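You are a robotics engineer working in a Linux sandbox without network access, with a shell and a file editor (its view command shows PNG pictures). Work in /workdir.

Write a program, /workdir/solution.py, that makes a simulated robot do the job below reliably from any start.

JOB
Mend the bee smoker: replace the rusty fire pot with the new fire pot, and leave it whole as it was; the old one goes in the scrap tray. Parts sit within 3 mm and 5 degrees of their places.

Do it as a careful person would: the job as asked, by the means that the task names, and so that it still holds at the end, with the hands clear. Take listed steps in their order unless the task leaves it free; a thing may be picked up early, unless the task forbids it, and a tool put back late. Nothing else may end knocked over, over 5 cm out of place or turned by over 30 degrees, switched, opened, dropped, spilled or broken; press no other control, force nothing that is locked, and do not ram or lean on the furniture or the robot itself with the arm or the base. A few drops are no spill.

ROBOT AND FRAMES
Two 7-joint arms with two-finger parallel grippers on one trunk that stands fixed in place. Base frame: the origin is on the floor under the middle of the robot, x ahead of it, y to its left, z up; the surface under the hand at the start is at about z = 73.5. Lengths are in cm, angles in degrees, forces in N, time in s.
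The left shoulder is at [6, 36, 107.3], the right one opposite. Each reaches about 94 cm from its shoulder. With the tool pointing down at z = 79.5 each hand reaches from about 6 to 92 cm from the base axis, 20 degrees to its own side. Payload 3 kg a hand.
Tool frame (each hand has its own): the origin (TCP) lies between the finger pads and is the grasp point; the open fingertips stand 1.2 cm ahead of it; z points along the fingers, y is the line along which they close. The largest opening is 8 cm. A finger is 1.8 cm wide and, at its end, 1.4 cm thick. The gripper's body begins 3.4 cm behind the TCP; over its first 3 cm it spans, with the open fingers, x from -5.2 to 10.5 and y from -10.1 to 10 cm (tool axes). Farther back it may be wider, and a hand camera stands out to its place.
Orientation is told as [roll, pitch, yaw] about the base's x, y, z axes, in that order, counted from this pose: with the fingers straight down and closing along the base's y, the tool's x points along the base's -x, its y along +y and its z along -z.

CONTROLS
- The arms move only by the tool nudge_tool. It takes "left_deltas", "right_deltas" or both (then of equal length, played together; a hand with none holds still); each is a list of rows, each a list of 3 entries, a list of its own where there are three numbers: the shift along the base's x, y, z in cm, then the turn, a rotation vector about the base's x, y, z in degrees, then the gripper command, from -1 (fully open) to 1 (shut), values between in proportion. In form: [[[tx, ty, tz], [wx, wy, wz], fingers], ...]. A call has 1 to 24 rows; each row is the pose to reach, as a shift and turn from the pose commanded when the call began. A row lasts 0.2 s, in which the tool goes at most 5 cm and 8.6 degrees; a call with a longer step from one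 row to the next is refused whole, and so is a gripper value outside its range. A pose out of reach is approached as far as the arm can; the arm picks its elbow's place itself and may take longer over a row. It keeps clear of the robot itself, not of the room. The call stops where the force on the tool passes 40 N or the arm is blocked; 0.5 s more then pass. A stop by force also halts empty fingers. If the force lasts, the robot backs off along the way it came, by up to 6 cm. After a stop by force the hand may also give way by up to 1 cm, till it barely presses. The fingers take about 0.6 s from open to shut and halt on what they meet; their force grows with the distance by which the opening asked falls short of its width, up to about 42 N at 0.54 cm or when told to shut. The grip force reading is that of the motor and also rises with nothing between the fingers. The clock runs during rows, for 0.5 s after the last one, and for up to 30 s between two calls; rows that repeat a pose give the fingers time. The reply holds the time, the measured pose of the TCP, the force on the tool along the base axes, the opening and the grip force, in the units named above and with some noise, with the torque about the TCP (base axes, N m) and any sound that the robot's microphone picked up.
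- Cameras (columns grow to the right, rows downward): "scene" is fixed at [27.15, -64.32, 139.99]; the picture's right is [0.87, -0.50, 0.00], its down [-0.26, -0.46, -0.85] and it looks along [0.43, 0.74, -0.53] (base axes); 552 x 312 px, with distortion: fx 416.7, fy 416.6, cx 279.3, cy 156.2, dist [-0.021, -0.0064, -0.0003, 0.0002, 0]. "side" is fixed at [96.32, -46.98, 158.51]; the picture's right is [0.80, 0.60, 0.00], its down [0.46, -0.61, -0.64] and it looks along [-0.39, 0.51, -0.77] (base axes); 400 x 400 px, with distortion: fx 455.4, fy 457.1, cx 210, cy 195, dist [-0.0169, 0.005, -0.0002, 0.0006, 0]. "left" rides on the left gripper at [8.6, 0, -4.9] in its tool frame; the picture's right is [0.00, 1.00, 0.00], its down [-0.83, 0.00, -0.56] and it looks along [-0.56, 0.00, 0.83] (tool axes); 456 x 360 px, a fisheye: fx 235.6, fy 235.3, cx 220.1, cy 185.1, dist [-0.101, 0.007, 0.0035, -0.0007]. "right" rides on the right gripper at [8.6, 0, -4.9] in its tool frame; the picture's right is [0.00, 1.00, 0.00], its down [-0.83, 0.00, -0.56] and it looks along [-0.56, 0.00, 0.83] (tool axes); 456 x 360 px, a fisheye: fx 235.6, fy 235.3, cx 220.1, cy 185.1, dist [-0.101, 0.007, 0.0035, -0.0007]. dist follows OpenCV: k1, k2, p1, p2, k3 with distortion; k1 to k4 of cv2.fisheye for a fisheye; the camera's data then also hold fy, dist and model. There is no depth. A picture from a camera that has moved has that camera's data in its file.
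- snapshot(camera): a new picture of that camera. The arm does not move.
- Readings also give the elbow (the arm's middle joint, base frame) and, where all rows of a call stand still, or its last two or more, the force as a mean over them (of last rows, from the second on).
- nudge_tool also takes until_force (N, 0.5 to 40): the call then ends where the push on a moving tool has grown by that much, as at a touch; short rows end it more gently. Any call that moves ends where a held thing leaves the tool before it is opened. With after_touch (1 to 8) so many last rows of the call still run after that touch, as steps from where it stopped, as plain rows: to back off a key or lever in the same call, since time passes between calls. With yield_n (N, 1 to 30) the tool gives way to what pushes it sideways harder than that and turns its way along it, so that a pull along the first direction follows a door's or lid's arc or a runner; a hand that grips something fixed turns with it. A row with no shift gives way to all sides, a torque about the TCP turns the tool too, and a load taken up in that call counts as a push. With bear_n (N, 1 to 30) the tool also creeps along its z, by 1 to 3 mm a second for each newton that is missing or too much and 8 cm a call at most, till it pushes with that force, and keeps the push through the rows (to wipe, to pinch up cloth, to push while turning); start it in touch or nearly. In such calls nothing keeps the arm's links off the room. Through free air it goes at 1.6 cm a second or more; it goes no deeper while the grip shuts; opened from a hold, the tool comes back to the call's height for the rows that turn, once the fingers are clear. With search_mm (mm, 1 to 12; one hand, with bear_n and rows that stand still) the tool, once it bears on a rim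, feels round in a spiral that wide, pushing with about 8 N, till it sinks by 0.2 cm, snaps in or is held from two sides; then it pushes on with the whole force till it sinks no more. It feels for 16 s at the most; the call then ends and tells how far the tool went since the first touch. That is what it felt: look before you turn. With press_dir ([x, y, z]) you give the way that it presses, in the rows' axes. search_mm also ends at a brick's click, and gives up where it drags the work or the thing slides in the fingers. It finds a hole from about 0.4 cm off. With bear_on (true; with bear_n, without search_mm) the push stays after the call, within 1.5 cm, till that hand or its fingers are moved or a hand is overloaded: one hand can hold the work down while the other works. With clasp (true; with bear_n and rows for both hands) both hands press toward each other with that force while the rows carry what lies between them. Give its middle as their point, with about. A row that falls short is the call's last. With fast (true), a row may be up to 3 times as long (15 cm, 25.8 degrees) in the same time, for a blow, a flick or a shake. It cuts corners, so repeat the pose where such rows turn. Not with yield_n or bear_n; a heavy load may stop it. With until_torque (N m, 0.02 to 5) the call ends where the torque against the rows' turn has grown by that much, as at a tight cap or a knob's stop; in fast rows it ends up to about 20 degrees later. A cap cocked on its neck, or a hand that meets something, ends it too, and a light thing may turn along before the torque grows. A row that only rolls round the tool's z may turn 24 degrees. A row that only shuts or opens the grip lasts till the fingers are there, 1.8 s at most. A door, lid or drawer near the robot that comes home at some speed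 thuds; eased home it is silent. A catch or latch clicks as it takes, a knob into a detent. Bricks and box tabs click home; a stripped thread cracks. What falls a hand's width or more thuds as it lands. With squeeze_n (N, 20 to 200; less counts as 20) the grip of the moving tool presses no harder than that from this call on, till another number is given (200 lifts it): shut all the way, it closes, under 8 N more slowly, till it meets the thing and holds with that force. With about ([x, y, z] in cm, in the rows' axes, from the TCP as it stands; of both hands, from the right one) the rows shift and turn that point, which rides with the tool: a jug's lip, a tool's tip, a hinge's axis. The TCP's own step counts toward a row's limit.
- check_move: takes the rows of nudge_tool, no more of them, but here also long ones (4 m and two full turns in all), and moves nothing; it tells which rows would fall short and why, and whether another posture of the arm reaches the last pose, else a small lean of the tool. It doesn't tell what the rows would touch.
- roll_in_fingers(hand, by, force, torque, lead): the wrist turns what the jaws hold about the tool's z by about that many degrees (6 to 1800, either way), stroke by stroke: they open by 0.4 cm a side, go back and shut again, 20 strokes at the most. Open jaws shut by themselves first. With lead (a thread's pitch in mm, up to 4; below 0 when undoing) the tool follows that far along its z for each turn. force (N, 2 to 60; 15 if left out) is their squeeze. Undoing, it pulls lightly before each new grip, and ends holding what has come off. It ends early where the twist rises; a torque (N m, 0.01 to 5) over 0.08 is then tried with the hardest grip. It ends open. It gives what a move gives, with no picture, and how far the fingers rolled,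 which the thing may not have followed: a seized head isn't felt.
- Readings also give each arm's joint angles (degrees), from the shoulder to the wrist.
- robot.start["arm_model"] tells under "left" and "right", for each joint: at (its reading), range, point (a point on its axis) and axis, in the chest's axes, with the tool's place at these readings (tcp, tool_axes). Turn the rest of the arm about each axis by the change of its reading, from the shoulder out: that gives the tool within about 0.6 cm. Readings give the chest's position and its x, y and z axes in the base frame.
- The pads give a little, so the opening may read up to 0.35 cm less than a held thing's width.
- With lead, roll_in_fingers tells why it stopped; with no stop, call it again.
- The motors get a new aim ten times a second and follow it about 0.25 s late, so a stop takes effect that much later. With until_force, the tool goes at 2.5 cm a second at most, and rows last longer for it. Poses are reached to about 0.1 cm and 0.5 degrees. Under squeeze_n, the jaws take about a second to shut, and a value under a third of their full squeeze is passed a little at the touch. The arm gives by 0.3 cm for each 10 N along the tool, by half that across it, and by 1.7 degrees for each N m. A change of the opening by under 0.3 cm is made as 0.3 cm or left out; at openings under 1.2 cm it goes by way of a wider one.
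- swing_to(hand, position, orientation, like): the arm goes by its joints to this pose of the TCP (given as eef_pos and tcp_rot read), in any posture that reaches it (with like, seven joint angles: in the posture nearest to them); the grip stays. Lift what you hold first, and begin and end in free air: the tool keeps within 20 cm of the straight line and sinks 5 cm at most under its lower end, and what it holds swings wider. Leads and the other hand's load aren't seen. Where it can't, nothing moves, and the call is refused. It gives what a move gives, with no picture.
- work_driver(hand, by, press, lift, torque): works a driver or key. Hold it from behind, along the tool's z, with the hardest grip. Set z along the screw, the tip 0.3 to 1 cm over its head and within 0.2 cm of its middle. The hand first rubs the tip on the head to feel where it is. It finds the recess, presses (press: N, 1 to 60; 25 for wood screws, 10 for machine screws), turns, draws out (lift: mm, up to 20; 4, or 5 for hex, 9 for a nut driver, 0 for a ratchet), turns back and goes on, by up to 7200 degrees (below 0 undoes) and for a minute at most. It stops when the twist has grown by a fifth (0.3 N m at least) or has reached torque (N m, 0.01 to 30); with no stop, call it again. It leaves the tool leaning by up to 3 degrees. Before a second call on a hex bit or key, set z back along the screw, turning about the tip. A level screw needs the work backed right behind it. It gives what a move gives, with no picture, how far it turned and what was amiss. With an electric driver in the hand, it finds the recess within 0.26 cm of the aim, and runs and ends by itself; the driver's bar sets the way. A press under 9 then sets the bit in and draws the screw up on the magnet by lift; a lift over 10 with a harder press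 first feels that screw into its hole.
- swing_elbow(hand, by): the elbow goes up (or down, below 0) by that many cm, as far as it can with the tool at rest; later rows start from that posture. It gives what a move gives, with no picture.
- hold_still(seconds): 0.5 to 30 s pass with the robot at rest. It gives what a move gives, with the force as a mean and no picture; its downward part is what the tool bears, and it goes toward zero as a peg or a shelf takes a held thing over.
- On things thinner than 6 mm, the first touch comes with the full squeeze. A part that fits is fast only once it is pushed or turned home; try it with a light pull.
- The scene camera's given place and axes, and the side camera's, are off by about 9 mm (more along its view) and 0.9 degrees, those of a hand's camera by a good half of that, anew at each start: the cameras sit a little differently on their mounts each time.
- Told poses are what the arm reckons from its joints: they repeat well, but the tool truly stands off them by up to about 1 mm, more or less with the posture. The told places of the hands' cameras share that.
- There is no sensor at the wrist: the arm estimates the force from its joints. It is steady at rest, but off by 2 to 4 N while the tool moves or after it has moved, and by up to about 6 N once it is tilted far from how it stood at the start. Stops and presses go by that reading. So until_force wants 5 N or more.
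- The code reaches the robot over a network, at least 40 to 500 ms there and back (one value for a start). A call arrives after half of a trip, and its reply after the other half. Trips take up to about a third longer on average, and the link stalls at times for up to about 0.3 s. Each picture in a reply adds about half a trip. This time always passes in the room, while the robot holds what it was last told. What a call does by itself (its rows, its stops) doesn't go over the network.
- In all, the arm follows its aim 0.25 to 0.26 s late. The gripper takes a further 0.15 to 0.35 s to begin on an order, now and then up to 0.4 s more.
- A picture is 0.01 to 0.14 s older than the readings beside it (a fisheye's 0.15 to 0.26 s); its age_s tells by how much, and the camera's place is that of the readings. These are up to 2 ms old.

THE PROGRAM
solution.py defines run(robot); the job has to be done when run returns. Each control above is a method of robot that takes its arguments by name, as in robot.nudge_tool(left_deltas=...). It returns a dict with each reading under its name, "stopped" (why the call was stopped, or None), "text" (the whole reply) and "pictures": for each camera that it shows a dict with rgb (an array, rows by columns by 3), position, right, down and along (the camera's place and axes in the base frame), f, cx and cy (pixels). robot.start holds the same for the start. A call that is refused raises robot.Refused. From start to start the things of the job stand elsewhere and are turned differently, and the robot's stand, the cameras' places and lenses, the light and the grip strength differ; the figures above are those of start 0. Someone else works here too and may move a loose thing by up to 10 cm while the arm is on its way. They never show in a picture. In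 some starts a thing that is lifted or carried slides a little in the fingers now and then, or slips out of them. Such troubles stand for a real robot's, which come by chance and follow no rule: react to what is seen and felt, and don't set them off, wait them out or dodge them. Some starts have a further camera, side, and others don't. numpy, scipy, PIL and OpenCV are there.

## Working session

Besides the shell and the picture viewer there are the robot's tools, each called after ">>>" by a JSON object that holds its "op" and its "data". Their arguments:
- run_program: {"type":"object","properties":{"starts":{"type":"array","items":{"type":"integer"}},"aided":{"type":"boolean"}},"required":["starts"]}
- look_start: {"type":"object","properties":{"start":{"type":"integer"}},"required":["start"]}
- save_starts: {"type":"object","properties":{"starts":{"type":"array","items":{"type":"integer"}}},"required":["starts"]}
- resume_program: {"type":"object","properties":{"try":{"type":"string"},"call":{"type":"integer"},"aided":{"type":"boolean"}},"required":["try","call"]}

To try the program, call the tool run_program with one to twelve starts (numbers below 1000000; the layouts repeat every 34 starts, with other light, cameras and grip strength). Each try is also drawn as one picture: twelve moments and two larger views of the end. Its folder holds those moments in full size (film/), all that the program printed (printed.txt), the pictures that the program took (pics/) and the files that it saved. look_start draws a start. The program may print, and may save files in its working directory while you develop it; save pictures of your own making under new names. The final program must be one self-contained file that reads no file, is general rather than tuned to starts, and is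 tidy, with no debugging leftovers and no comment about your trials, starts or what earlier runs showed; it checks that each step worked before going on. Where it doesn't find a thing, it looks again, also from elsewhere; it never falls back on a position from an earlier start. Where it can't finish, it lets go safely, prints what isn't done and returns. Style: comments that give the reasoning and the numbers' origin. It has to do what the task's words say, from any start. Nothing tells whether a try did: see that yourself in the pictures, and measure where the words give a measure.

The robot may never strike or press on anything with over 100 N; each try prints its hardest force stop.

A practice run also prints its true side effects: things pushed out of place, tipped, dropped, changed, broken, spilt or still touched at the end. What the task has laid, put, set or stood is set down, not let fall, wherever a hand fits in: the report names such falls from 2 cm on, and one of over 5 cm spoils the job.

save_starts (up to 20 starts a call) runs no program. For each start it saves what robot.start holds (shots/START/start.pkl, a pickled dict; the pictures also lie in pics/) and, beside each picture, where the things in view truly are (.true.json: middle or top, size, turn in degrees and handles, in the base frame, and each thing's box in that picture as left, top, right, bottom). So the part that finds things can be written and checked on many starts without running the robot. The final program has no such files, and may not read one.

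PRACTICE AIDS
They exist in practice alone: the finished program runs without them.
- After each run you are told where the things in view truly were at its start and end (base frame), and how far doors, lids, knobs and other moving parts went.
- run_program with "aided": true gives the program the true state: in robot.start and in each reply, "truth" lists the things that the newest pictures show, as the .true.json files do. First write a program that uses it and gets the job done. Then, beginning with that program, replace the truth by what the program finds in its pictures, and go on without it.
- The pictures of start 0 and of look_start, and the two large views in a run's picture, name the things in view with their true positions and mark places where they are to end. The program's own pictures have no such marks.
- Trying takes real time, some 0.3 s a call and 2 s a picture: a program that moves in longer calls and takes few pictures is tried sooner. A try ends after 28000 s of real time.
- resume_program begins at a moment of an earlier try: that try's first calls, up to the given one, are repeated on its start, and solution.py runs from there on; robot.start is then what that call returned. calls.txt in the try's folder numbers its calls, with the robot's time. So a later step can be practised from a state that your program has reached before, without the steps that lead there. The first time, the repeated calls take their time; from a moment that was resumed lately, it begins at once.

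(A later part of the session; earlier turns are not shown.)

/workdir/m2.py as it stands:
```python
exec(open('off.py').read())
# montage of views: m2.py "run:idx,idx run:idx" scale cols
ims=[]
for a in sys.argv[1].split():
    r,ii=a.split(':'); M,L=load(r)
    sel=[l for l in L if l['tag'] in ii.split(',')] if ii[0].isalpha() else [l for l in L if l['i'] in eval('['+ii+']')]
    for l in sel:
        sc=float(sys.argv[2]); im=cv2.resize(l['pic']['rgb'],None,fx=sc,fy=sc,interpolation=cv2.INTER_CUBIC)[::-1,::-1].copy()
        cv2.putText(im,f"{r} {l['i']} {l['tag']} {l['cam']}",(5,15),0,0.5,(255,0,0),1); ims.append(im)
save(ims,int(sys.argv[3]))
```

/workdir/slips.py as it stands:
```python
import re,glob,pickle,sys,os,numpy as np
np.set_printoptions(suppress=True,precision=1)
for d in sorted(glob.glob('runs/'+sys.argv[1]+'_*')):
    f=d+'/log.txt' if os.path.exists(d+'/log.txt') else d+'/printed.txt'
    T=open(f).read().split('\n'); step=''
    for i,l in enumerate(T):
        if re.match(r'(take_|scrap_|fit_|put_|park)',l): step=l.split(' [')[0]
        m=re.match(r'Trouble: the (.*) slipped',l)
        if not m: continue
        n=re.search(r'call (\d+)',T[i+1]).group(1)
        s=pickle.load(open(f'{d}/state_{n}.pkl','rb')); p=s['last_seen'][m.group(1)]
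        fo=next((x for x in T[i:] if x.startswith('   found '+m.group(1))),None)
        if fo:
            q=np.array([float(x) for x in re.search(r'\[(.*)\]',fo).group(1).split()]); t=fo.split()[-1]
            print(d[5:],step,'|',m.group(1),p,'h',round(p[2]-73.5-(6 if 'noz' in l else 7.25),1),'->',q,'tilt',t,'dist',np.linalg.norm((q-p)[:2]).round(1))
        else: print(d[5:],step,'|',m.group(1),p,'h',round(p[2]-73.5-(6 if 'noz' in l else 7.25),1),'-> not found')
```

>>> {"op": "run_program", "data": {"starts": [104,108,110,111,112,114,115,116,117,118,119,120], "aided": true}}

```text
start 104: the program ran to its end; ended at 289 s after 131 calls; force stops 0; side effects: none; picture: runs/027_start104/film.png
truly, at the start (base frame, cm): bee smoker middle [74.3, -12.8, 79.9], turned -70.0 degrees; new fire pot middle [58.8, -28.9, 80.7], turned 64.0 degrees; smoker nozzle middle [72.9, -9.0, 91.0], turned -70.0 degrees; porch scrap top [55.2, -2.2, 73.9], turned -77.0 degrees; scrap tray middle [55.2, -2.2, 75.0], turned -77.0 degrees
truly, at the end (base frame, cm): bee smoker middle [74.0, -12.1, 79.9], turned -70.0 degrees; new fire pot middle [72.9, -8.8, 81.2], turned 73.0 degrees; smoker nozzle middle [72.7, -8.3, 91.0], turned -69.0 degrees; rusty fire pot middle [55.2, -2.3, 81.2], turned -63.0 degrees; porch scrap top [55.2, -2.2, 73.9], turned -77.0 degrees
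END nozzle [0.08 0.08 0.  ] yaw 1.0 tilt 0 cpu 65 ['rusty pot slipped']

start 108: the program ran to its end; ended at 349 s after 139 calls; force stops 0; side effects: none; picture: runs/027_start108/film.png
truly, at the start (base frame, cm): bee smoker middle [68.8, -11.8, 79.9], turned -87.0 degrees; new fire pot middle [86.3, -2.2, 80.7], turned -43.0 degrees; smoker nozzle middle [68.5, -7.8, 91.0], turned -87.0 degrees; porch scrap top [76.6, 18.7, 73.9], turned -104.0 degrees; scrap tray middle [76.6, 18.7, 75.0], turned -104.0 degrees
truly, at the end (base frame, cm): bee smoker middle [68.3, -11.0, 79.9], turned -87.0 degrees; new fire pot middle [68.2, -7.4, 81.2], turned -103.0 degrees; smoker nozzle middle [68.1, -7.0, 91.0], turned -87.0 degrees; rusty fire pot middle [76.5, 18.7, 81.2], turned -59.0 degrees; porch scrap top [76.6, 18.7, 73.9], turned -104.0 degrees
END nozzle [0.1  0.01 0.  ] yaw 0.0 tilt 0 cpu 73 ['rusty pot slipped']

start 110: the program ran to its end; ended at 776 s after 316 calls; force stops 0; side effects: none; picture: runs/027_start110/film.png
truly, at the start (base frame, cm): bee smoker middle [79.6, -4.7, 79.9], turned -72.0 degrees; new fire pot middle [63.5, -23.0, 80.7], turned -141.0 degrees; smoker nozzle middle [78.4, -0.9, 91.0], turned -72.0 degrees; porch scrap top [71.3, 20.7, 73.9], turned -106.0 degrees; scrap tray middle [71.3, 20.7, 75.0], turned -106.0 degrees
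truly, at the end (base frame, cm): bee smoker middle [79.5, -4.5, 79.9], turned -69.0 degrees; new fire pot middle [63.5, -23.0, 80.7], turned -141.0 degrees; smoker nozzle middle [75.8, -17.5, 76.5], turned 83.0 degrees; rusty fire pot middle [78.3, -1.0, 81.1], turned -70.0 degrees; porch scrap top [71.3, 20.7, 73.9], turned -106.0 degrees
Stopped: too many mishaps. Not done: rusty fire pot into the scrap tray, new fire pot into the can, nozzle back on.
END nozzle [ 14.91  -8.11 -14.5 ] yaw 152.0 tilt 112 cpu 320 ['nozzle slipped', 'fingers met something on way down to nozzle', 'fingers met something on way down to nozzle', 'no way to move nozzle', 'no way to move nozzle', 'no way to move nozzle']

start 111: the program ran to its end; ended at 249 s after 107 calls; force stops 0; side effects: none; picture: runs/027_start111/film.png
truly, at the start (base frame, cm): bee smoker middle [69.2, -4.8, 79.9], turned -111.0 degrees; new fire pot middle [45.3, 2.7, 80.7], turned -54.0 degrees; smoker nozzle middle [70.6, -1.1, 91.0], turned -111.0 degrees; porch scrap top [53.7, 24.9, 73.9], turned -118.0 degrees; scrap tray middle [53.7, 24.9, 75.0], turned -118.0 degrees
truly, at the end (base frame, cm): bee smoker middle [69.5, -3.9, 79.9], turned -112.0 degrees; new fire pot middle [70.8, -0.5, 81.2], turned -49.0 degrees; smoker nozzle middle [71.0, -0.2, 91.0], turned -112.0 degrees; rusty fire pot middle [53.5, 25.0, 81.2], turned -88.0 degrees; porch scrap top [53.7, 24.9, 73.9], turned -118.0 degrees; scrap tray middle [53.7, 24.9, 75.0], turned -118.0 degrees
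END nozzle [0.11 0.   0.  ] yaw 0.0 tilt 0 cpu 56 []

start 112: the program ran to its end; ended at 268 s after 119 calls; force stops 0; side effects: none; picture: runs/027_start112/film.png
truly, at the start (base frame, cm): bee smoker middle [72.8, -2.5, 79.9], turned -68.0 degrees; new fire pot middle [77.3, -23.3, 80.7], turned -106.0 degrees; smoker nozzle middle [71.3, 1.3, 91.0], turned -68.0 degrees; porch scrap top [65.0, 18.6, 73.9], turned -101.0 degrees; scrap tray middle [65.0, 18.6, 75.0], turned -101.0 degrees
truly, at the end (base frame, cm): bee smoker middle [72.7, -1.5, 79.9], turned -67.0 degrees; new fire pot middle [71.4, 1.8, 81.2], turned -82.0 degrees; smoker nozzle middle [71.2, 2.1, 91.0], turned -66.0 degrees; rusty fire pot middle [64.9, 18.6, 81.2], turned -56.0 degrees; porch scrap top [65.0, 18.6, 73.9], turned -101.0 degrees; scrap tray middle [65.0, 18.6, 75.0], turned -101.0 degrees
END nozzle [0.2  0.03 0.  ] yaw 1.0 tilt 1 cpu 58 ['nozzle has been moved']

start 114: the program ran to its end; ended at 248 s after 111 calls; force stops 0; side effects: none; picture: runs/027_start114/film.png
truly, at the start (base frame, cm): bee smoker middle [66.5, -12.5, 79.9], turned -97.0 degrees; new fire pot middle [44.9, 5.3, 80.7], turned -113.0 degrees; smoker nozzle middle [66.9, -8.5, 91.0], turned -97.0 degrees; porch scrap top [63.7, 12.5, 73.9], turned 156.0 degrees; scrap tray middle [63.7, 12.5, 75.0], turned 156.0 degrees; smoker leaflet middle [96.5, 14.6, 86.8], turned -102.0 degrees
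truly, at the end (base frame, cm): bee smoker middle [66.8, -11.2, 79.9], turned -97.0 degrees; new fire pot middle [67.3, -7.6, 81.2], turned -117.0 degrees; smoker nozzle middle [67.2, -7.2, 91.0], turned -98.0 degrees; rusty fire pot middle [63.8, 12.7, 81.2], turned -84.0 degrees; porch scrap top [63.7, 12.5, 73.9], turned 156.0 degrees
END nozzle [ 0.08 -0.09  0.  ] yaw -1.0 tilt 0 cpu 56 []

start 115: the program ran to its end; ended at 285 s after 125 calls; force stops 0; side effects: none; picture: runs/027_start115/film.png
truly, at the start (base frame, cm): bee smoker middle [74.9, -15.1, 79.9], turned -162.0 degrees; new fire pot middle [58.6, -24.2, 80.7], turned -57.0 degrees; smoker nozzle middle [78.7, -13.9, 91.0], turned -162.0 degrees; porch scrap top [71.7, 13.7, 73.9], turned -94.0 degrees; scrap tray middle [71.7, 13.7, 75.0], turned -94.0 degrees
truly, at the end (base frame, cm): bee smoker middle [75.7, -15.2, 79.9], turned -163.0 degrees; new fire pot middle [78.9, -14.2, 81.2], turned -58.0 degrees; smoker nozzle middle [79.5, -14.0, 91.0], turned -162.0 degrees; rusty fire pot middle [71.7, 13.6, 81.2], turned -157.0 degrees; porch scrap top [71.7, 13.7, 73.9], turned -94.0 degrees
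END nozzle [ 0.12 -0.04  0.  ] yaw 1.0 tilt 0 cpu 61 ['nozzle has been moved']

start 116: the program ran to its end; ended at 269 s after 123 calls; force stops 0; side effects: none; picture: runs/027_start116/film.png
truly, at the start (base frame, cm): bee smoker middle [73.9, -3.6, 79.9], turned -63.0 degrees; new fire pot middle [73.7, -24.8, 80.7], turned -27.0 degrees; smoker nozzle middle [72.1, 0.0, 91.0], turned -63.0 degrees; porch scrap top [63.1, 22.7, 73.9], turned -55.0 degrees; scrap tray middle [63.1, 22.7, 75.0], turned -55.0 degrees
truly, at the end (base frame, cm): bee smoker middle [73.0, -1.5, 79.9], turned -60.0 degrees; new fire pot middle [71.2, 1.6, 81.2], turned -12.0 degrees; smoker nozzle middle [71.0, 2.0, 91.0], turned -58.0 degrees; rusty fire pot middle [63.1, 22.7, 81.2], turned -43.0 degrees; porch scrap top [63.1, 22.7, 73.9], turned -55.0 degrees; scrap tray middle [63.1, 22.7, 75.0], turned -55.0 degrees
END nozzle [0.07 0.02 0.  ] yaw 2.0 tilt 0 cpu 61 ['rusty pot has been moved']

start 117: the program ran to its end; ended at 270 s after 117 calls; force stops 0; side effects: none; picture: runs/027_start117/film.png
truly, at the start (base frame, cm): bee smoker middle [70.9, -9.0, 79.9], turned -89.0 degrees; new fire pot middle [77.6, -27.0, 80.7], turned 48.0 degrees; smoker nozzle middle [70.8, -4.9, 91.0], turned -89.0 degrees; porch scrap top [62.5, 12.0, 73.9], turned -109.0 degrees; scrap tray middle [62.5, 12.0, 75.0], turned -109.0 degrees
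truly, at the end (base frame, cm): bee smoker middle [71.1, -7.8, 79.9], turned -89.0 degrees; new fire pot middle [70.9, -4.3, 81.2], turned 58.0 degrees; smoker nozzle middle [71.0, -3.8, 91.0], turned -88.0 degrees; rusty fire pot middle [62.5, 12.0, 81.2], turned -80.0 degrees; porch scrap top [62.5, 12.0, 73.9], turned -109.0 degrees; scrap tray middle [62.5, 12.0, 75.0], turned -109.0 degrees
END nozzle [ 0.1  -0.03  0.  ] yaw 1.0 tilt 1 cpu 55 []

start 118: the program ran to its end; ended at 303 s after 136 calls; force stops 0; side effects: none; picture: runs/027_start118/film.png
truly, at the start (base frame, cm): bee smoker middle [55.1, -1.4, 79.9], turned -135.0 degrees; new fire pot middle [71.7, 0.5, 80.7], turned 33.0 degrees; smoker nozzle middle [58.0, 1.5, 91.0], turned -135.0 degrees; porch scrap top [62.3, 20.7, 73.9], turned -54.0 degrees; scrap tray middle [62.3, 20.7, 75.0], turned -54.0 degrees
truly, at the end (base frame, cm): bee smoker middle [55.6, -0.7, 79.9], turned -135.0 degrees; new fire pot middle [58.0, 1.8, 81.2], turned 0.0 degrees; smoker nozzle middle [58.4, 2.2, 91.0], turned -134.0 degrees; rusty fire pot middle [62.3, 20.6, 81.2], turned -114.0 degrees; porch scrap top [62.3, 20.7, 73.9], turned -54.0 degrees; scrap tray middle [62.3, 20.7, 75.0], turned -54.0 degrees
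END nozzle [ 0.07 -0.07  0.  ] yaw 1.0 tilt 0 cpu 78 ['new pot slipped', 'nozzle has been moved']

start 119: the program ran to its end; ended at 432 s after 170 calls; force stops 0; side effects: none; picture: runs/027_start119/film.png
truly, at the start (base frame, cm): bee smoker middle [65.9, -4.0, 79.9], turned -115.0 degrees; new fire pot middle [51.4, -16.4, 80.7], turned -40.0 degrees; smoker nozzle middle [67.6, -0.3, 91.0], turned -115.0 degrees; porch scrap top [61.3, 23.9, 73.9], turned -90.0 degrees; scrap tray middle [61.3, 23.9, 75.0], turned -90.0 degrees
truly, at the end (base frame, cm): bee smoker middle [66.4, -2.7, 79.9], turned -116.0 degrees; new fire pot middle [68.0, 0.4, 81.2], turned -14.0 degrees; smoker nozzle middle [68.2, 0.8, 91.1], turned -115.0 degrees; rusty fire pot middle [61.2, 23.9, 81.2], turned -105.0 degrees; porch scrap top [61.3, 23.9, 73.9], turned -90.0 degrees; scrap tray middle [61.3, 23.9, 75.0], turned -90.0 degrees
END nozzle [0.17 0.08 0.1 ] yaw 1.0 tilt 1 cpu 92 ['nozzle is not where it was', 'new pot slipped', 'new pot slipped']

start 120: the program ran to its end; ended at 291 s after 115 calls; force stops 0; side effects: none; picture: runs/027_start120/film.png
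truly, at the start (base frame, cm): bee smoker middle [60.7, -16.6, 79.9], turned -115.0 degrees; new fire pot middle [62.9, -35.4, 80.7], turned -135.0 degrees; smoker nozzle middle [62.4, -13.0, 91.0], turned -115.0 degrees; porch scrap top [68.3, 14.8, 73.9], turned -127.0 degrees; scrap tray middle [68.3, 14.8, 75.0], turned -127.0 degrees
truly, at the end (base frame, cm): bee smoker middle [60.9, -16.2, 79.9], turned -115.0 degrees; new fire pot middle [62.4, -13.0, 81.2], turned -117.0 degrees; smoker nozzle middle [62.6, -12.6, 91.0], turned -115.0 degrees; rusty fire pot middle [68.3, 14.8, 81.2], turned -97.0 degrees; porch scrap top [68.3, 14.8, 73.9], turned -127.0 degrees
END nozzle [0.12 0.02 0.  ] yaw 0.0 tilt 1 cpu 59 []
```

```bash
cd /workdir && export OMP_NUM_THREADS=1 OPENBLAS_NUM_THREADS=1; head -42 runs/027_start110/log.txt | cut -c1-160; for r in 027_start112 027_start115 027_start116 027_start118 027_start119 026_start106; do echo $r; grep -B3 -A1 "moved\|not where" runs/$r/log.txt | cut -c1-140; done; python slips.py 027;  python m2.py "027_start110:18,19,22,23,26,27" 1.1 3
```

```text
survey  [call 0 t 0 view 2]
      locate leaflet 0.78 share 0.56 col 0.45 n 2036 [102.9  -1.1  86.8] 0
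take_nozzle_off  [call 17 t 40 view 10]
      call 30 t 78.9  ['heard: pop']
park nozzle [call 35 t 88 view 16]
      call 37 t 98.7 stopped in row 14 (left hand): the held thing left the tool; the commanded pose is now the []
Trouble: the nozzle slipped out of the fingers
regroup  [call 37 t 99 view 16]
find nozzle [call 40 t 106 view 16]
      locate nozzle 1.16 share 0.98 col 0.80 n 93 [ 75.3 -20.2  77.1] 92
      locate nozzle 1.08 share 0.80 col 0.81 n 199 [ 75.6 -20.1  76.6] 96
   found nozzle [ 75.63 -20.08  76.57] tilt 96
      OFF find view 19 nozzle  [-0.44 -0.13  0.69] yaw 0 tilt 90 believed 96.1
      OFF look view 21 nozzle  [-0.31 -0.03  0.37] yaw 0 tilt 90 believed 91.9
park nozzle [call 48 t 122 view 22]
   pick nozzle right 90
      OFF look view 23 nozzle  [ 0.11 -0.12  0.68] yaw 0 tilt 90 believed 83.2
   lower 1.57
Trouble: the fingers met something on the way down to the nozzle
regroup  [call 55 t 140 view 24]
      locate leaflet 0.73 share 0.54 col 0.44 n 304 [102.6  -1.2  86.8] 0
      OFF look view 25 nozzle  [-0.49  0.53 -0.53] yaw 0 tilt 112 believed 95.4
park nozzle [call 61 t 151 view 26]
   pick nozzle right 90
      OFF look view 27 nozzle  [ 0.02  0.22 -0.36] yaw 0 tilt 112 believed 102.4
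   lower 0.91
Trouble: the fingers met something on the way down to the nozzle
regroup  [call 68 t 171 view 28]
      locate leaflet 0.76 share 0.56 col 0.47 n 302 [102.7  -1.2  86.8] 0
      OFF look view 29 nozzle  [-0.41  0.16 -0.18] yaw 0 tilt 112 believed 102.3
      OFF look view 29 rusty fire pot  [ 0.16  0.2  -0.05] yaw 0 tilt 0 believed 0.0
park nozzle [call 74 t 184 view 30]
   pick nozzle None None
Trouble: no way to move the nozzle
regroup  [call 74 t 184 view 30]
find nozzle [call 74 t 184 view 30]
      locate nozzle 1.04 share 0.84 col 0.70 n 89 [ 75.8 -17.4  76.5] 112
      locate nozzle 1.24 share 0.92 col 0.80 n 213 [ 75.8 -17.4  76.4] 112
   found nozzle [ 75.84 -17.39  76.45] tilt 112
      OFF look view 35 rusty fire pot  [ 0.11  0.24 -0.05] yaw 0 tilt 0 believed 0.0
park nozzle [call 82 t 200 view 36]
   pick nozzle None None
027_start112
put_nozzle_on  [call 84 t 191 view 32]
   pick nozzle left 12
      OFF look view 33 nozzle  [0.4  1.37 0.  ] yaw 0.1 tilt 0 believed 0.0
Trouble: the nozzle has been moved
regroup  [call 88 t 202 view 34]
--
      push 36 z 95.62 [0.5, 0.1, 3.7] True
   nozzle off [0.06 0.08 0.05] [0.58 0.49 0.62] True
Done: the rusty fire pot is in the scrap tray, the new one is in the can, and the nozzle is back on.
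END nozzle [0.2  0.03 0.  ] yaw 1.0 tilt 1 cpu 58 ['nozzle has been moved']
027_start115
   pot off [ 0.09 -0.01] True
put_nozzle_on  [call 90 t 208 view 32]
   pick nozzle right 0
Trouble: the nozzle has been moved
regroup  [call 94 t 218 view 34]
--
      push 36 z 95.64 [-7.1, 0.9, 33.0] False
   nozzle off [0.02 0.1  0.01] [-0.22  0.03 -0.11] True
Done: the rusty fire pot is in the scrap tray, the new one is in the can, and the nozzle is back on.
END nozzle [ 0.12 -0.04  0.  ] yaw 1.0 tilt 0 cpu 61 ['nozzle has been moved']
027_start116
      OFF look view 17 nozzle held [-0.1   0.19 -0.19] yaw 2.9 tilt 1 believed 1.3
scrap_old_pot  [call 44 t 105 view 20]
   pick rusty fire pot left 0
Trouble: the rusty fire pot has been moved
regroup  [call 48 t 113 view 22]
--
      push 36 z 95.6 [-4.8, 0.2, 35.9] False
   nozzle off [0.14 0.03 0.03] [0.24 0.24 0.92] True
Done: the rusty fire pot is in the scrap tray, the new one is in the can, and the nozzle is back on.
END nozzle [0.07 0.02 0.  ] yaw 2.0 tilt 0 cpu 61 ['rusty pot has been moved']
027_start118
   pick nozzle right 0
      locate nozzle 0.66 share 0.65 col 0.26 n 176 [ 71.1 -12.1  79.5] 0
      OFF look view 41 nozzle  [0.38 0.07 0.  ] yaw -50.8 tilt 0 believed 0.0
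Trouble: the nozzle has been moved
regroup  [call 105 t 239 view 42]
--
      push 36 z 95.66 [-0.1, -1.0, 1.4] True
   nozzle off [ 0.03  0.07 -0.04] [-0.01  0.12  0.19] True
Done: the rusty fire pot is in the scrap tray, the new one is in the can, and the nozzle is back on.
END nozzle [ 0.07 -0.07  0.  ] yaw 1.0 tilt 0 cpu 78 ['new pot slipped', 'nozzle has been moved']
027_start119
      locate smoker 0.65 share 0.50 col 0.32 n 859 [65.9 -3.7 79.9] 0
take_nozzle_off  [call 17 t 43 view 10]
      call 31 t 89.6  ['heard: pop']
Trouble: the nozzle is not where it was
regroup  [call 33 t 90 view 16]
--
      push 36 z 95.69 [0.1, 1.4, 3.3] True
   nozzle off [0.13 0.08 0.07] [ 1.01  0.27 -0.12] True
Done: the rusty fire pot is in the scrap tray, the new one is in the can, and the nozzle is back on.
END nozzle [0.17 0.08 0.1 ] yaw 1.0 tilt 1 cpu 92 ['nozzle is not where it was', 'new pot slipped', 'new pot slipped']
026_start106
   pot off [ 0.   -0.11] True
put_nozzle_on  [call 87 t 203 view 32]
   pick nozzle left 12
Trouble: the nozzle has been moved
regroup  [call 91 t 214 view 34]
--
      push 22 z 95.67 [0.0, 0.5, 0.4] True
   nozzle off [0.06 0.05 0.06] [ 0.2   0.04 -0.39] True
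Done: the rusty fire pot is in the scrap tray, the new one is in the can, and the nozzle is back on.
END nozzle [0.1  0.02 0.  ] yaw 0.0 tilt 0 cpu 55 ['nozzle has been moved']
027_start104 scrap_old_pot  | rusty fire pot [72.9 -8.7 85.9] h 5.2 -> [72.8 -8.7 81.2] tilt 0 dist 0.1
027_start108 scrap_old_pot  | rusty fire pot [68.5 -7.5 85.2] h 4.5 -> [68.5 -7.4 81.2] tilt 0 dist 0.1
027_start110 park nozzle | nozzle [65.7 -2.5 82.3] h 2.8 -> [ 75.6 -20.1  76.6] tilt 96 dist 20.2
027_start118 fit_new_pot  | new fire pot [67.5  0.5 90.4] h 9.6 -> [67.5  0.6 80.8] tilt 0 dist 0.1
027_start119 fit_new_pot  | new fire pot [68.   0.2 87.5] h 6.8 -> [68.   0.2 81.2] tilt 0 dist 0.0
027_start119 fit_new_pot  | new fire pot [68.   0.2 90.6] h 9.8 -> [68.2  0.2 81.2] tilt 0 dist 0.2
```

View /workdir/v/a.png

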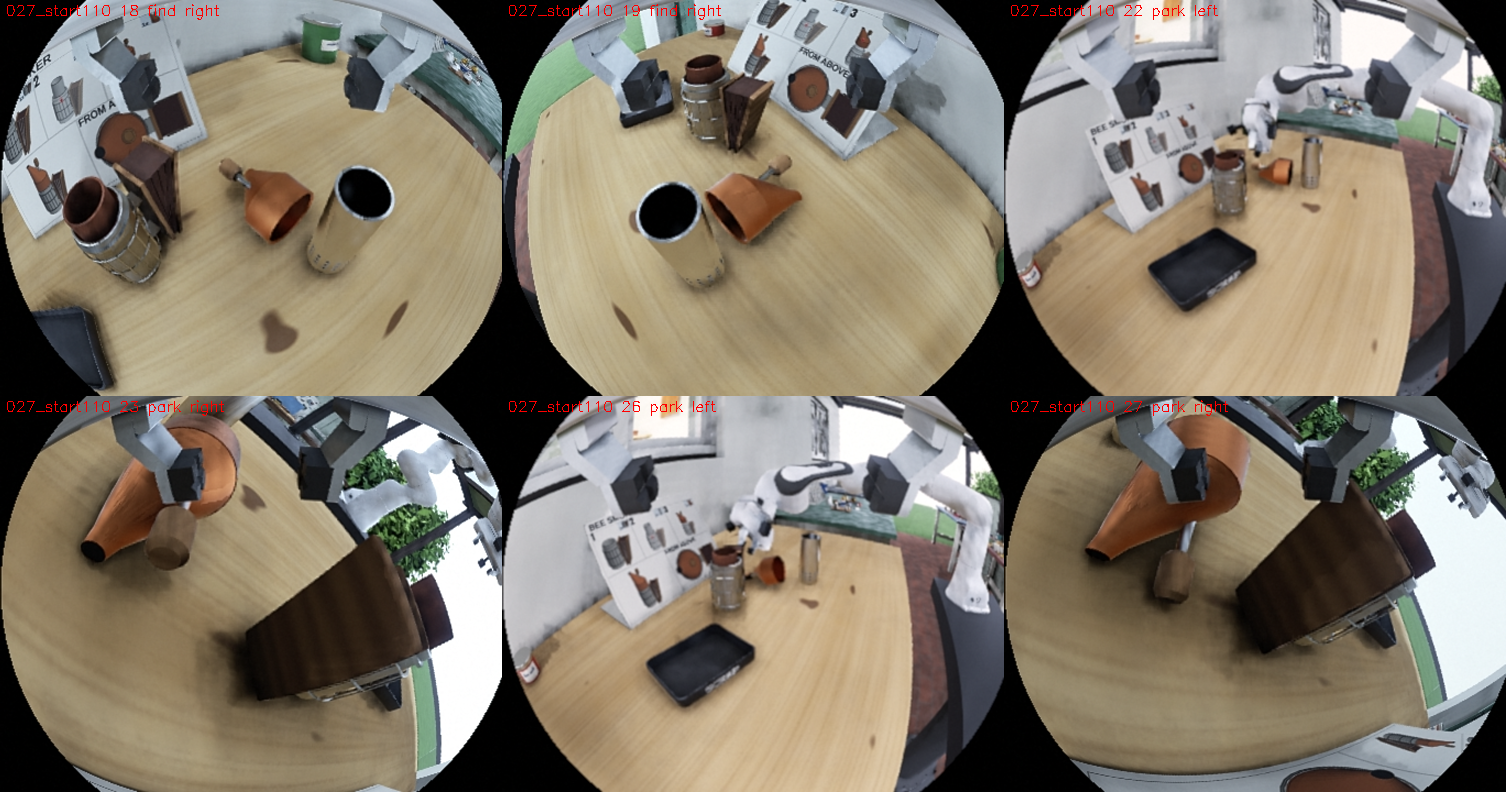

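```bash
cd /workdir && wc -l src/* dbg.py && cat src/00_head* src/10_things* src/20_kin*
```

```text
  100 src/00_head.py
  225 src/10_things.py
  109 src/20_kin.py
    6 src/25_cam.py
  160 src/30_motion.py
  244 src/40_vision.py
  133 src/45_eyes.py
  289 src/50_job.py
  268 src/60_steps.py
   82 dbg.py
 1616 total
"""Mends the bee smoker: nozzle off, rusty fire pot into the scrap tray, new fire pot in, nozzle on.

Lengths are in cm and angles in degrees. A pose is a 4 x 4 matrix in the base frame; most helpers also take
stacks of poses, so that hundreds of grasps or paths can be weighed at once.
"""
from collections import namedtuple
from contextlib import suppress

import cv2
import numpy as np
from scipy import ndimage
from scipy.spatial import ConvexHull, cKDTree
from scipy.spatial.transform import Rotation

BENCH = 73.5                                  # height of the bench top, from the task
UP = np.array([0.0, 0.0, 1.0])


class Trouble(Exception):
    """A step could not be done or did not work out; it can be tried anew."""


class Hopeless(Exception):
    """The job can't be finished."""


# ---------------------------------------------------------------- poses

def shift(v):
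    v = np.asarray(v, float)
    pose = np.tile(np.eye(4), v.shape[:-1] + (1, 1))
    pose[..., :3, 3] = v
    return pose


def turn(rotvec):
    rotvec = np.asarray(rotvec, float)
    pose = np.tile(np.eye(4), rotvec.shape[:-1] + (1, 1))
    pose[..., :3, :3] = Rotation.from_rotvec(rotvec.reshape(-1, 3), degrees=True).as_matrix().reshape(
        rotvec.shape[:-1] + (3, 3))
    return pose


def spin(angle, axis=2):
    """A turn about a coordinate axis, z unless told otherwise."""
    return turn(np.asarray(angle, float)[..., None] * np.eye(3)[axis])


def lift(height):
    return shift(np.asarray(height, float)[..., None] * UP)


def inverse(pose):
    return np.linalg.inv(pose)


def apply(pose, points):
    return points @ np.swapaxes(pose[..., :3, :3], -1, -2) + pose[..., None, :3, 3]


def place_of(pose):
    return pose[..., :3, 3]


def rotvec_between(a, b):
    """The turn, in base axes, that takes pose a to pose b."""
    m = b[..., :3, :3] @ np.swapaxes(a[..., :3, :3], -1, -2)
    return Rotation.from_matrix(m.reshape(-1, 3, 3)).as_rotvec(degrees=True).reshape(m.shape[:-1])


def norm(v):
    return np.linalg.norm(v, axis=-1)


def unit(v):
    return v / np.maximum(norm(v), 1e-9)[..., None]


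def bearing(v):
    return np.degrees(np.arctan2(v[..., 1], v[..., 0]))


def wrap(angle):
    return (angle + 180) % 360 - 180


def tilt_of(pose):
    return np.degrees(np.arccos(np.clip(pose[..., 2, 2], -1, 1)))


def gap_between(a, b):
    """Distance and angle between two poses."""
    return norm(place_of(b) - place_of(a)), norm(rotvec_between(a, b))


def combinations(*choices):
    """Every combination of the choices, as one flat array for each."""
    return [g.ravel() for g in np.meshgrid(*[np.asarray(c, float) for c in choices], indexing="ij")]


# ---------------------------------------------------------------- the things of the job
# Each thing is a few convex parts in a frame of its own, z up, origin under its axis. The sizes are measured
# from pictures of the parts. The smoker's x points from the can to the bellows; the nozzle shares that frame's
# directions, so its spout lies at -x.

POT_RADIUS, POT_HEIGHT = 2.92, 14.5
CAN_FLOOR, CAN_RIM = 0.4, 12.55
BELLOWS_TOP = 12.75
NOZZLE_SEAT = 11.5                            # height of the nozzle's lower edge when it is home
KNOB = np.array([1.16, 0.0, 10.7])            # the point of the wooden knob that is gripped
KNOB_RADIUS = 1.14
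SPOUT = np.array([-4.14, 0.0, 10.8])          # the middle of the nozzle's mouth
TRAY_FLOOR = 0.4
NOWHERE = lift(-500)                          # the pose of a thing not found yet: out of sight and out of the way

# A colour is a range each of lightness, redness and blueness: the logs of green, red / green and blue / green,
# in a picture that has been divided by the colour of the bench. That takes out the light and the camera's cast.
ANY = (-9, 9)
COLOURS = {
    "bench": ((-0.45, 0.4), (-0.07, 0.08), (-0.09, 0.1)),
    "copper": (ANY, (0.15, 9), (-9, -0.03)),
    "rust": ((-9, -0.35), (0.17, 9), (-0.04, 0.2)),
    "leather": ((-1.4, -0.6), (0.04, 0.2), (0.12, 0.32)),
    "black": ((-9, -0.45), (-9, -0.07), (0.2, 9)),
    "jet": ((-9, -1.55), (-9, 0.05), (0.06, 9)),          # black in a shadow, too dark to show its hue
    "grey": ((-0.5, 9), (-9, -0.08), (0.16, 9)),
    "dark": ((-9, -0.45), ANY, ANY),
    "hollow": ((-9, -0.8), ANY, ANY),
}


def ring(radius, z, x=0.0, y=0.0):
    a = np.linspace(0, 2 * np.pi, 48, endpoint=False)
    return np.stack([x + radius * np.cos(a), y + radius * np.sin(a), z + 0 * a], -1)


def prism(outline, half_width):
    """An outline of (x, z) points drawn out along y."""
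    return np.array([(x, y, z) for x, z in outline for y in (-half_width, half_width)], float)


def box(x, y, z):
    return np.stack(combinations(x, y, z), -1)


def thinned(points, spacing):
    """The numbers of those points that are left when one is kept in each cell of a grid."""
    return np.unique((points / spacing).round(), axis=0, return_index=True)[1]


class Solid:
    """A convex part that takes up room and hides what is behind it."""

    def __init__(self, *corners):
        self.corners = np.concatenate(corners)
        hull = ConvexHull(self.corners)
        self.planes = np.unique(hull.equations.round(4), axis=0)
        self.middle = self.corners.mean(0)
        self.radius = norm(self.corners - self.middle).max()
        steps = np.linspace(0, 1, int(4 * self.radius) + 2)
        a, b = combinations(steps, steps)
        skin = (np.stack([a, b, 1 - a - b], -1)[a + b < 1.001] @ self.corners[hull.simplices]).reshape(-1, 3)
        self.skin = skin[thinned(skin, 0.6)]

    def over_planes(self, points):
        """How far the points lie outside each of its faces."""
        return points @ self.planes[:, :3].T + self.planes[:, 3]

    def distance(self, eye, rays):
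        """How far each ray goes from the eye till it meets this part; infinite for those that pass by."""
        far = np.full(len(rays), np.inf)
        near = norm(np.cross(rays, self.middle - eye)) < self.radius
        pace = rays[near] @ self.planes[:, :3].T + 1e-12
        at = -self.over_planes(eye) / pace
        enter, leave = np.where(pace < 0, at, 0).max(-1), np.where(pace > 0, at, np.inf).min(-1)
        far[near] = np.where(enter < leave, enter, np.inf)
        return far


class Patch:
    """Parts of one colour. Pictures show them as an outline, and as spots that have that colour.

    Without a colour only the outline counts. A mirror has its colour only where it reflects the ceiling.
    """

    def __init__(self, colour, *solids, mirror=False):
        self.colour, self.solids, self.mirror = colour, solids, mirror
        spots, normals = [], []
        for solid in solids:
            skin = solid.skin[thinned(solid.skin, max(2.0, solid.radius / 4))]
            for other in solids:
                skin = skin[(other.over_planes(skin).max(-1) > 0.1) | (other is solid)]
            normals.append(unit(np.exp(solid.over_planes(skin) / 0.2) @ solid.planes[:, :3]))
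            spots.append(skin - 0.4 * normals[-1])
        self.spots, self.normals = np.concatenate(spots), np.concatenate(normals)

    def outline(self, eye):
        """Points of the outline as seen from the eye, and at each the direction out of it."""
        points, outward = [], []
        for solid in self.solids:
            p, n = outline_of(solid.corners, eye)
            free = np.ones(len(p), bool)
            for other in self.solids:
                free &= np.isinf(other.distance(eye, unit(p + 0.1 * n - eye))) | (other is solid)
            points.append(p[free])
            outward.append(n[free])
        return np.concatenate(points), np.concatenate(outward)


class Face:
    """A flat patch, which shows from one side only."""
    mirror = False

    def __init__(self, colour, corners, facing=UP):
        self.colour, self.facing = colour, unit(np.asarray(facing, float))
        self.corners = corners + 0.02 * self.facing
        self.middle = self.corners.mean(0)
        rim = self.corners[::max(1, len(corners) // 8)] - self.middle
        self.spots = self.middle + np.concatenate([0.4 * rim, 0.85 * rim])
        self.normals = np.tile(self.facing, (len(self.spots), 1))

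    def outline(self, eye):
        if unit(eye - self.middle) @ self.facing < 0.25:
            return np.zeros((2, 0, 3))
        return outline_of(self.corners, eye)


def outline_of(corners, eye):
    """Points about 3 pixels (0.013 radians) apart on the outline of a convex part, with their outward normals."""
    rays = unit(corners - eye)
    ahead = unit(rays.mean(0))
    if (rays @ ahead).min() < 0.05:
        return np.zeros((2, 0, 3))
    across = unit(np.cross(ahead, np.eye(3)[np.argmin(np.abs(ahead))]))
    flat = (rays / (rays @ ahead)[:, None]) @ np.stack([across, np.cross(ahead, across)], -1)
    loop = cv2.convexHull(flat.astype(np.float32), returnPoints=False)[:, 0]
    a, b = loop, np.roll(loop, -1)
    along = np.concatenate([[0], np.cumsum(norm(rays[b] - rays[a]))])
    at = np.interp(np.arange(0.0065, along[-1], 0.013), along, np.arange(len(along)))
    a, b, share = a[at.astype(int)], b[at.astype(int)], (at % 1)[:, None]
    normals = unit(np.cross(rays[a], rays[b]))
    return corners[a] + share * (corners[b] - corners[a]), -normals * np.sign(normals @ ahead)[:, None]


class Thing:
    """Its patches' colours tell roughly where it is, and its outlines tell exactly."""

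    def __init__(self, name, solids, patches, outlines, grip=(0, 0, 0), width=None, opening=None):
        self.name, self.solids, self.patches, self.outlines = name, solids, patches, outlines
        self.grip, self.width = np.array(grip, float), width     # the point to hold it by and its width there
        self.opening = opening                  # how far the fingers open to take it
        self.skin = np.concatenate([s.skin for s in solids])
        self.middle = (self.skin.min(0) + self.skin.max(0)) / 2
        self.local = NOWHERE                    # its pose in the base frame, or in the frame of its holder
        self.holder = None                      # the arm that holds it, or the thing that it sits in or on
        self.fast = False                       # whether it is snapped onto that thing
        self.standing = False                   # whether it stands flat on the bench or on another floor
        self.placed = False                     # whether a hand has put it where the job wants it

    @property
    def pose(self):
        return self.local if self.holder is None else self.holder.pose @ self.local

    @property
    def centre(self):
        return apply(self.pose, self.middle[None])[0]

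    @property
    def lost(self):
        return self.pose[2, 3] < 0

    @property
    def held(self):
        return isinstance(self.holder, Arm)

    def put(self, pose, holder=None, fast=False, standing=False):
        self.local = pose if holder is None else inverse(holder.pose) @ pose
        self.holder, self.fast, self.standing = holder, fast, standing


def make_pot(name, rusty):
    body = Solid(ring(POT_RADIUS, 0), ring(POT_RADIUS, POT_HEIGHT))
    wall = Patch("rust" if rusty else "grey", body, mirror=not rusty)
    wall.spots, wall.normals = [a[wall.normals[:, 2] < 0.3] for a in (wall.spots, wall.normals)]     # it has no lid
    patches = [wall, Face("hollow", ring(2.62, POT_HEIGHT))]
    return Thing(name, [body], patches, patches, UP * (POT_HEIGHT - 0.6), 2 * POT_RADIUS, 8.0)


def make_smoker():
    can = Solid(ring(3.9, 0), ring(3.9, NOZZLE_SEAT))
    shoulder = Solid(ring(4.1, NOZZLE_SEAT), ring(3.4, CAN_RIM))
    boards = [Solid(prism([(5.38, 0), (6.02, 0), (6.02, BELLOWS_TOP), (5.38, BELLOWS_TOP)], 2.82)),
              Solid(prism([(6.7, 0.2), (7.39, 0), (11.17, 12.44), (10.49, 12.65)], 2.82))]
    leather = Solid(prism([(6.02, 0.5), (6.8, 0.5), (10.4, 12.3), (6.02, 12.3)], 2.6))
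    top = Face("leather", prism([(6.06, 12.3), (10.38, 12.3)], 2.6))
    outlines = [top, Face("dark", ring(3.42, 12.4)), *[Patch(None, part) for part in (shoulder, *boards)],
                *[Face(None, ring(4.28, z)) for z in (1.88, 5.88, 9.76)]]                  # the cage's hoops
    return Thing("smoker", [can, shoulder, leather, *boards], [top, Patch("dark", leather)], outlines)


def make_nozzle():
    seam, neck, spout = ring(4.06, 3.9), ring(0.95, 10.0, -3.62), SPOUT + ring(0.93, 0)
    shell = [Solid(ring(4.08, 0), seam), Solid(seam, neck), Solid(neck, spout)]
    stem = Solid(ring(0.35, 6, KNOB[0]), ring(0.35, 9, KNOB[0]))
    knob = Solid(*[ring(r, z, KNOB[0]) for r, z in ((0.74, 9), (KNOB_RADIUS, 9.4), (KNOB_RADIUS, 11.6), (0.74, 12))])
    patches = [Patch("copper", *shell), Face("black", spout)]
    return Thing("nozzle", [*shell, stem, knob], patches, [*patches, Patch(None, knob)], KNOB, 2 * KNOB_RADIUS, 3.8)


def make_tray():
    walls = [Solid(box((s * 9.1, s * 9.5), (-6.5, 6.5), (0, 3))) for s in (-1, 1)]
    walls += [Solid(box((-9.5, 9.5), (s * 6.1, s * 6.5), (0, 3))) for s in (-1, 1)]
    rounded = Solid(*[ring(1.1 + z / 15, z, x, y)[::4] for x, y, z in box((-8.1, 8.1), (-5.1, 5.1), (0, 3.02))])
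    patches = [Patch("black", rounded)]
    return Thing("scrap tray", walls, patches, patches)


def make_leaflet():
    """A sheet that leans at 60 degrees. The wall has its colour, so it is known by its drawing from above."""
    def drawn(colour, corners):
        return Face(colour, apply(spin(-60, axis=1), corners), spin(-60, axis=1)[:3, 2])
    stand = Solid(prism([(0, 0), (19.3, 0), (15.3, 26.5)], 21))
    patches = [drawn("rust", ring(4.7, 0, 6.9, -6.6)), drawn("dark", box((3.7, 9.9), (-19, -12.7), [0])),
               drawn("dark", box((16.5, 23), (10.5, 18), [0])), drawn("grey", box((0, 15, 30.6), (-21, 21), [0]))]
    return Thing("leaflet", [stand], patches, patches[:2] + patches[3:])
# ---------------------------------------------------------------- the arms' geometry

TOOL_DOWN = np.diag([-1.0, 1.0, -1.0, 1.0])   # the tool at roll = pitch = yaw = 0, from the task


def hand_balls(opening, inward):
    """Balls (x, y, z, radius) that cover a hand in its tool frame; sizes from the task and from its pictures."""
    balls = [(0, s * (opening / 2 + y), z, r) for s in (-1, 1)
             for y, z, r in ((0.7, 0.3, 0.9), (0.8, -0.9, 1.0), (1.4, -2.2, 1.3))]           # fingers
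    balls += [(x, y, -4.6, 1.3) for x in (-1, 1) for y in np.linspace(-9, 9, 13)]            # face of the body
    balls += [(0, y, z, 3.2) for y in np.linspace(-7.4, 7.4, 7) for z in (-6.8, -8.6)]       # body
    balls += [(-4.1, y, z, 1.4) for y in (-1, 1) for z in (-6.1, -8.2)]                      # box on its back
    balls += [(9.1, 0, -5.9, 2.2), (6.6, 0, -7.8, 1.2), (4.6, 0, -9.2, 1.2)]                 # camera and stick
    balls += [(0, 0, z, 4.9) for z in (-12.5, -16, -20, -24.5)]                              # flange, last joint
    balls += [(x, -6.3 * inward, -12.3, 2.8) for x in (-1.4, 1.4)]                           # its handle
    balls += [(0, 6.5 * inward, -11.3, 2.0)]                                                 # cable
    return np.array(balls, float)


class Chain:
    """Kinematics of one arm, from the model that the robot gives."""

    def __init__(self, start, side):
        model = start["arm_model"][side]
        chest = shift(start["chest position"])
        chest[:3, :3] = np.array(start["chest axes"]).T
        self.zero = np.array(model["at"], float)
        self.axes = unit(np.array(model["axis"]) @ chest[:3, :3].T)
        self.points = apply(chest, np.array(model["point"], float))
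        self.low, self.high = np.array(model["range"], float).T
        tool = shift(model["tcp"])
        tool[:3, :3] = Rotation.from_matrix(np.array(model["tool_axes"]).T).as_matrix()
        self.tool = chest @ tool
        self.shoulder = self.points[0]
        self.inward = -np.sign(self.shoulder[1])            # the sense of a turn toward the other arm
        self.cross = np.cross(np.eye(3), self.axes[:, None, :])

    def forward(self, joints):
        """The tool's pose, and a point and the axis of each joint."""
        angle = np.radians(joints - self.zero)[..., None, None]
        rot, offset, points, axes = np.eye(3), np.zeros(joints.shape[:-1] + (3,)), [], []
        for i, k in enumerate(self.cross):
            points.append(rot @ self.points[i] + offset)
            rot = rot @ (np.eye(3) + np.sin(angle[..., i, :, :]) * k + (1 - np.cos(angle[..., i, :, :])) * (k @ k))
            offset = points[-1] - rot @ self.points[i]
            axes.append(rot @ self.axes[i])
        pose = shift(offset)
        pose[..., :3, :3] = rot
        return pose @ self.tool, np.stack(points, -2), np.stack(axes, -2)

    def follow(self, joints, path):
        """Joint angles along a path, and how far the tool stays behind it (cm, with 3 degrees counted as 1 cm).

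        The robot takes the least joint motion for each step, and so does this, hence both get the same elbow.
        """
        joints = np.broadcast_to(joints, path.shape[1:-2] + (7,))
        track, lag = [], []
        for goal in path:
            for _ in range(8):
                pose, points, axes = self.forward(joints)
                error = np.concatenate([(place_of(goal) - place_of(pose)) / 100,
                                        np.radians(rotvec_between(pose, goal))], -1)
                behind = 100 * norm(error[..., :3]) + np.degrees(norm(error[..., 3:])) / 3
                if behind.max() < 0.05:
                    break
                jac = np.concatenate([np.cross(axes, place_of(pose)[..., None, :] - points) / 100, axes], -1)
                step = jac @ np.linalg.solve(np.swapaxes(jac, -1, -2) @ jac + 3e-5 * np.eye(6), error[..., None])
                joints = np.clip(joints + np.clip(np.degrees(step[..., 0]), -25, 25), self.low, self.high)
            track.append(joints)
            lag.append(behind)
        return np.array(track), np.array(lag)

    def slack(self, joints):
        """Degrees left to the nearest joint limit. The arm is at full stretch with its elbow at 27 degrees."""
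        return np.minimum(np.minimum(joints - self.low, self.high - joints).min(-1), joints[..., 3] - 27)

    def balls(self, joints, opening):
        """Centres and radii of balls that cover the arm from the elbow on."""
        pose, points, axes = self.forward(joints)
        hand = hand_balls(opening, self.inward)
        elbow, wrist, aside = points[..., 3, :], points[..., 5, :], axes[..., 5, :] * self.inward
        back = axes[..., 4, :] * np.sign(self.axes[4] @ (self.points[3] - self.points[5]))
        # The forearm reaches the wrist by a yoke on one side, which stands 13 cm off its axis.
        links = [(wrist, 5.6), (wrist + 7.2 * aside, 6.2), (wrist + 8 * back + 6.5 * aside, 5.6),
                 (wrist + 15 * back + 3.5 * aside, 6.2), (wrist + 22 * back, 6.5), (wrist + 30 * back, 7.0),
                 (elbow + 4 * aside, 8.0), (elbow - 4 * aside, 8.0)]
        centres = np.concatenate([apply(pose, hand[:, :3]), np.stack([c for c, _ in links], -2)], -2)
        return centres, np.concatenate([hand[:, 3], [r for _, r in links]])

    def to_polar(self, pose):
        """A tool pose as reach, bearing and height from the shoulder, then lean (two numbers) and roll.

        Ways that are straight in these numbers suit the joints. Roll is counted so that it stays in the last
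        joint's range, whose middle lies 45 degrees inward; the hand turns the long way round where it must.
        """
        offset = place_of(pose) - self.shoulder
        angle = bearing(offset)
        rest = spin(-angle) @ pose @ TOOL_DOWN
        lean = unit(np.cross(UP, rest[..., :3, 2])) * tilt_of(rest)[..., None]
        roll = bearing((turn(-lean) @ rest)[..., :3, 0])
        roll = 45 * self.inward + wrap(roll - 45 * self.inward)
        return np.stack([norm(offset[..., :2]), angle, offset[..., 2], lean[..., 0], lean[..., 1], roll], -1)

    def from_polar(self, polar):
        reach, angle, height, lean_x, lean_y, roll = np.moveaxis(np.asarray(polar, float), -1, 0)
        return (shift(self.shoulder) @ spin(angle) @ shift(np.stack([reach, 0 * reach, height], -1))
                @ turn(np.stack([lean_x, lean_y, 0 * reach], -1)) @ spin(roll) @ TOOL_DOWN)
```

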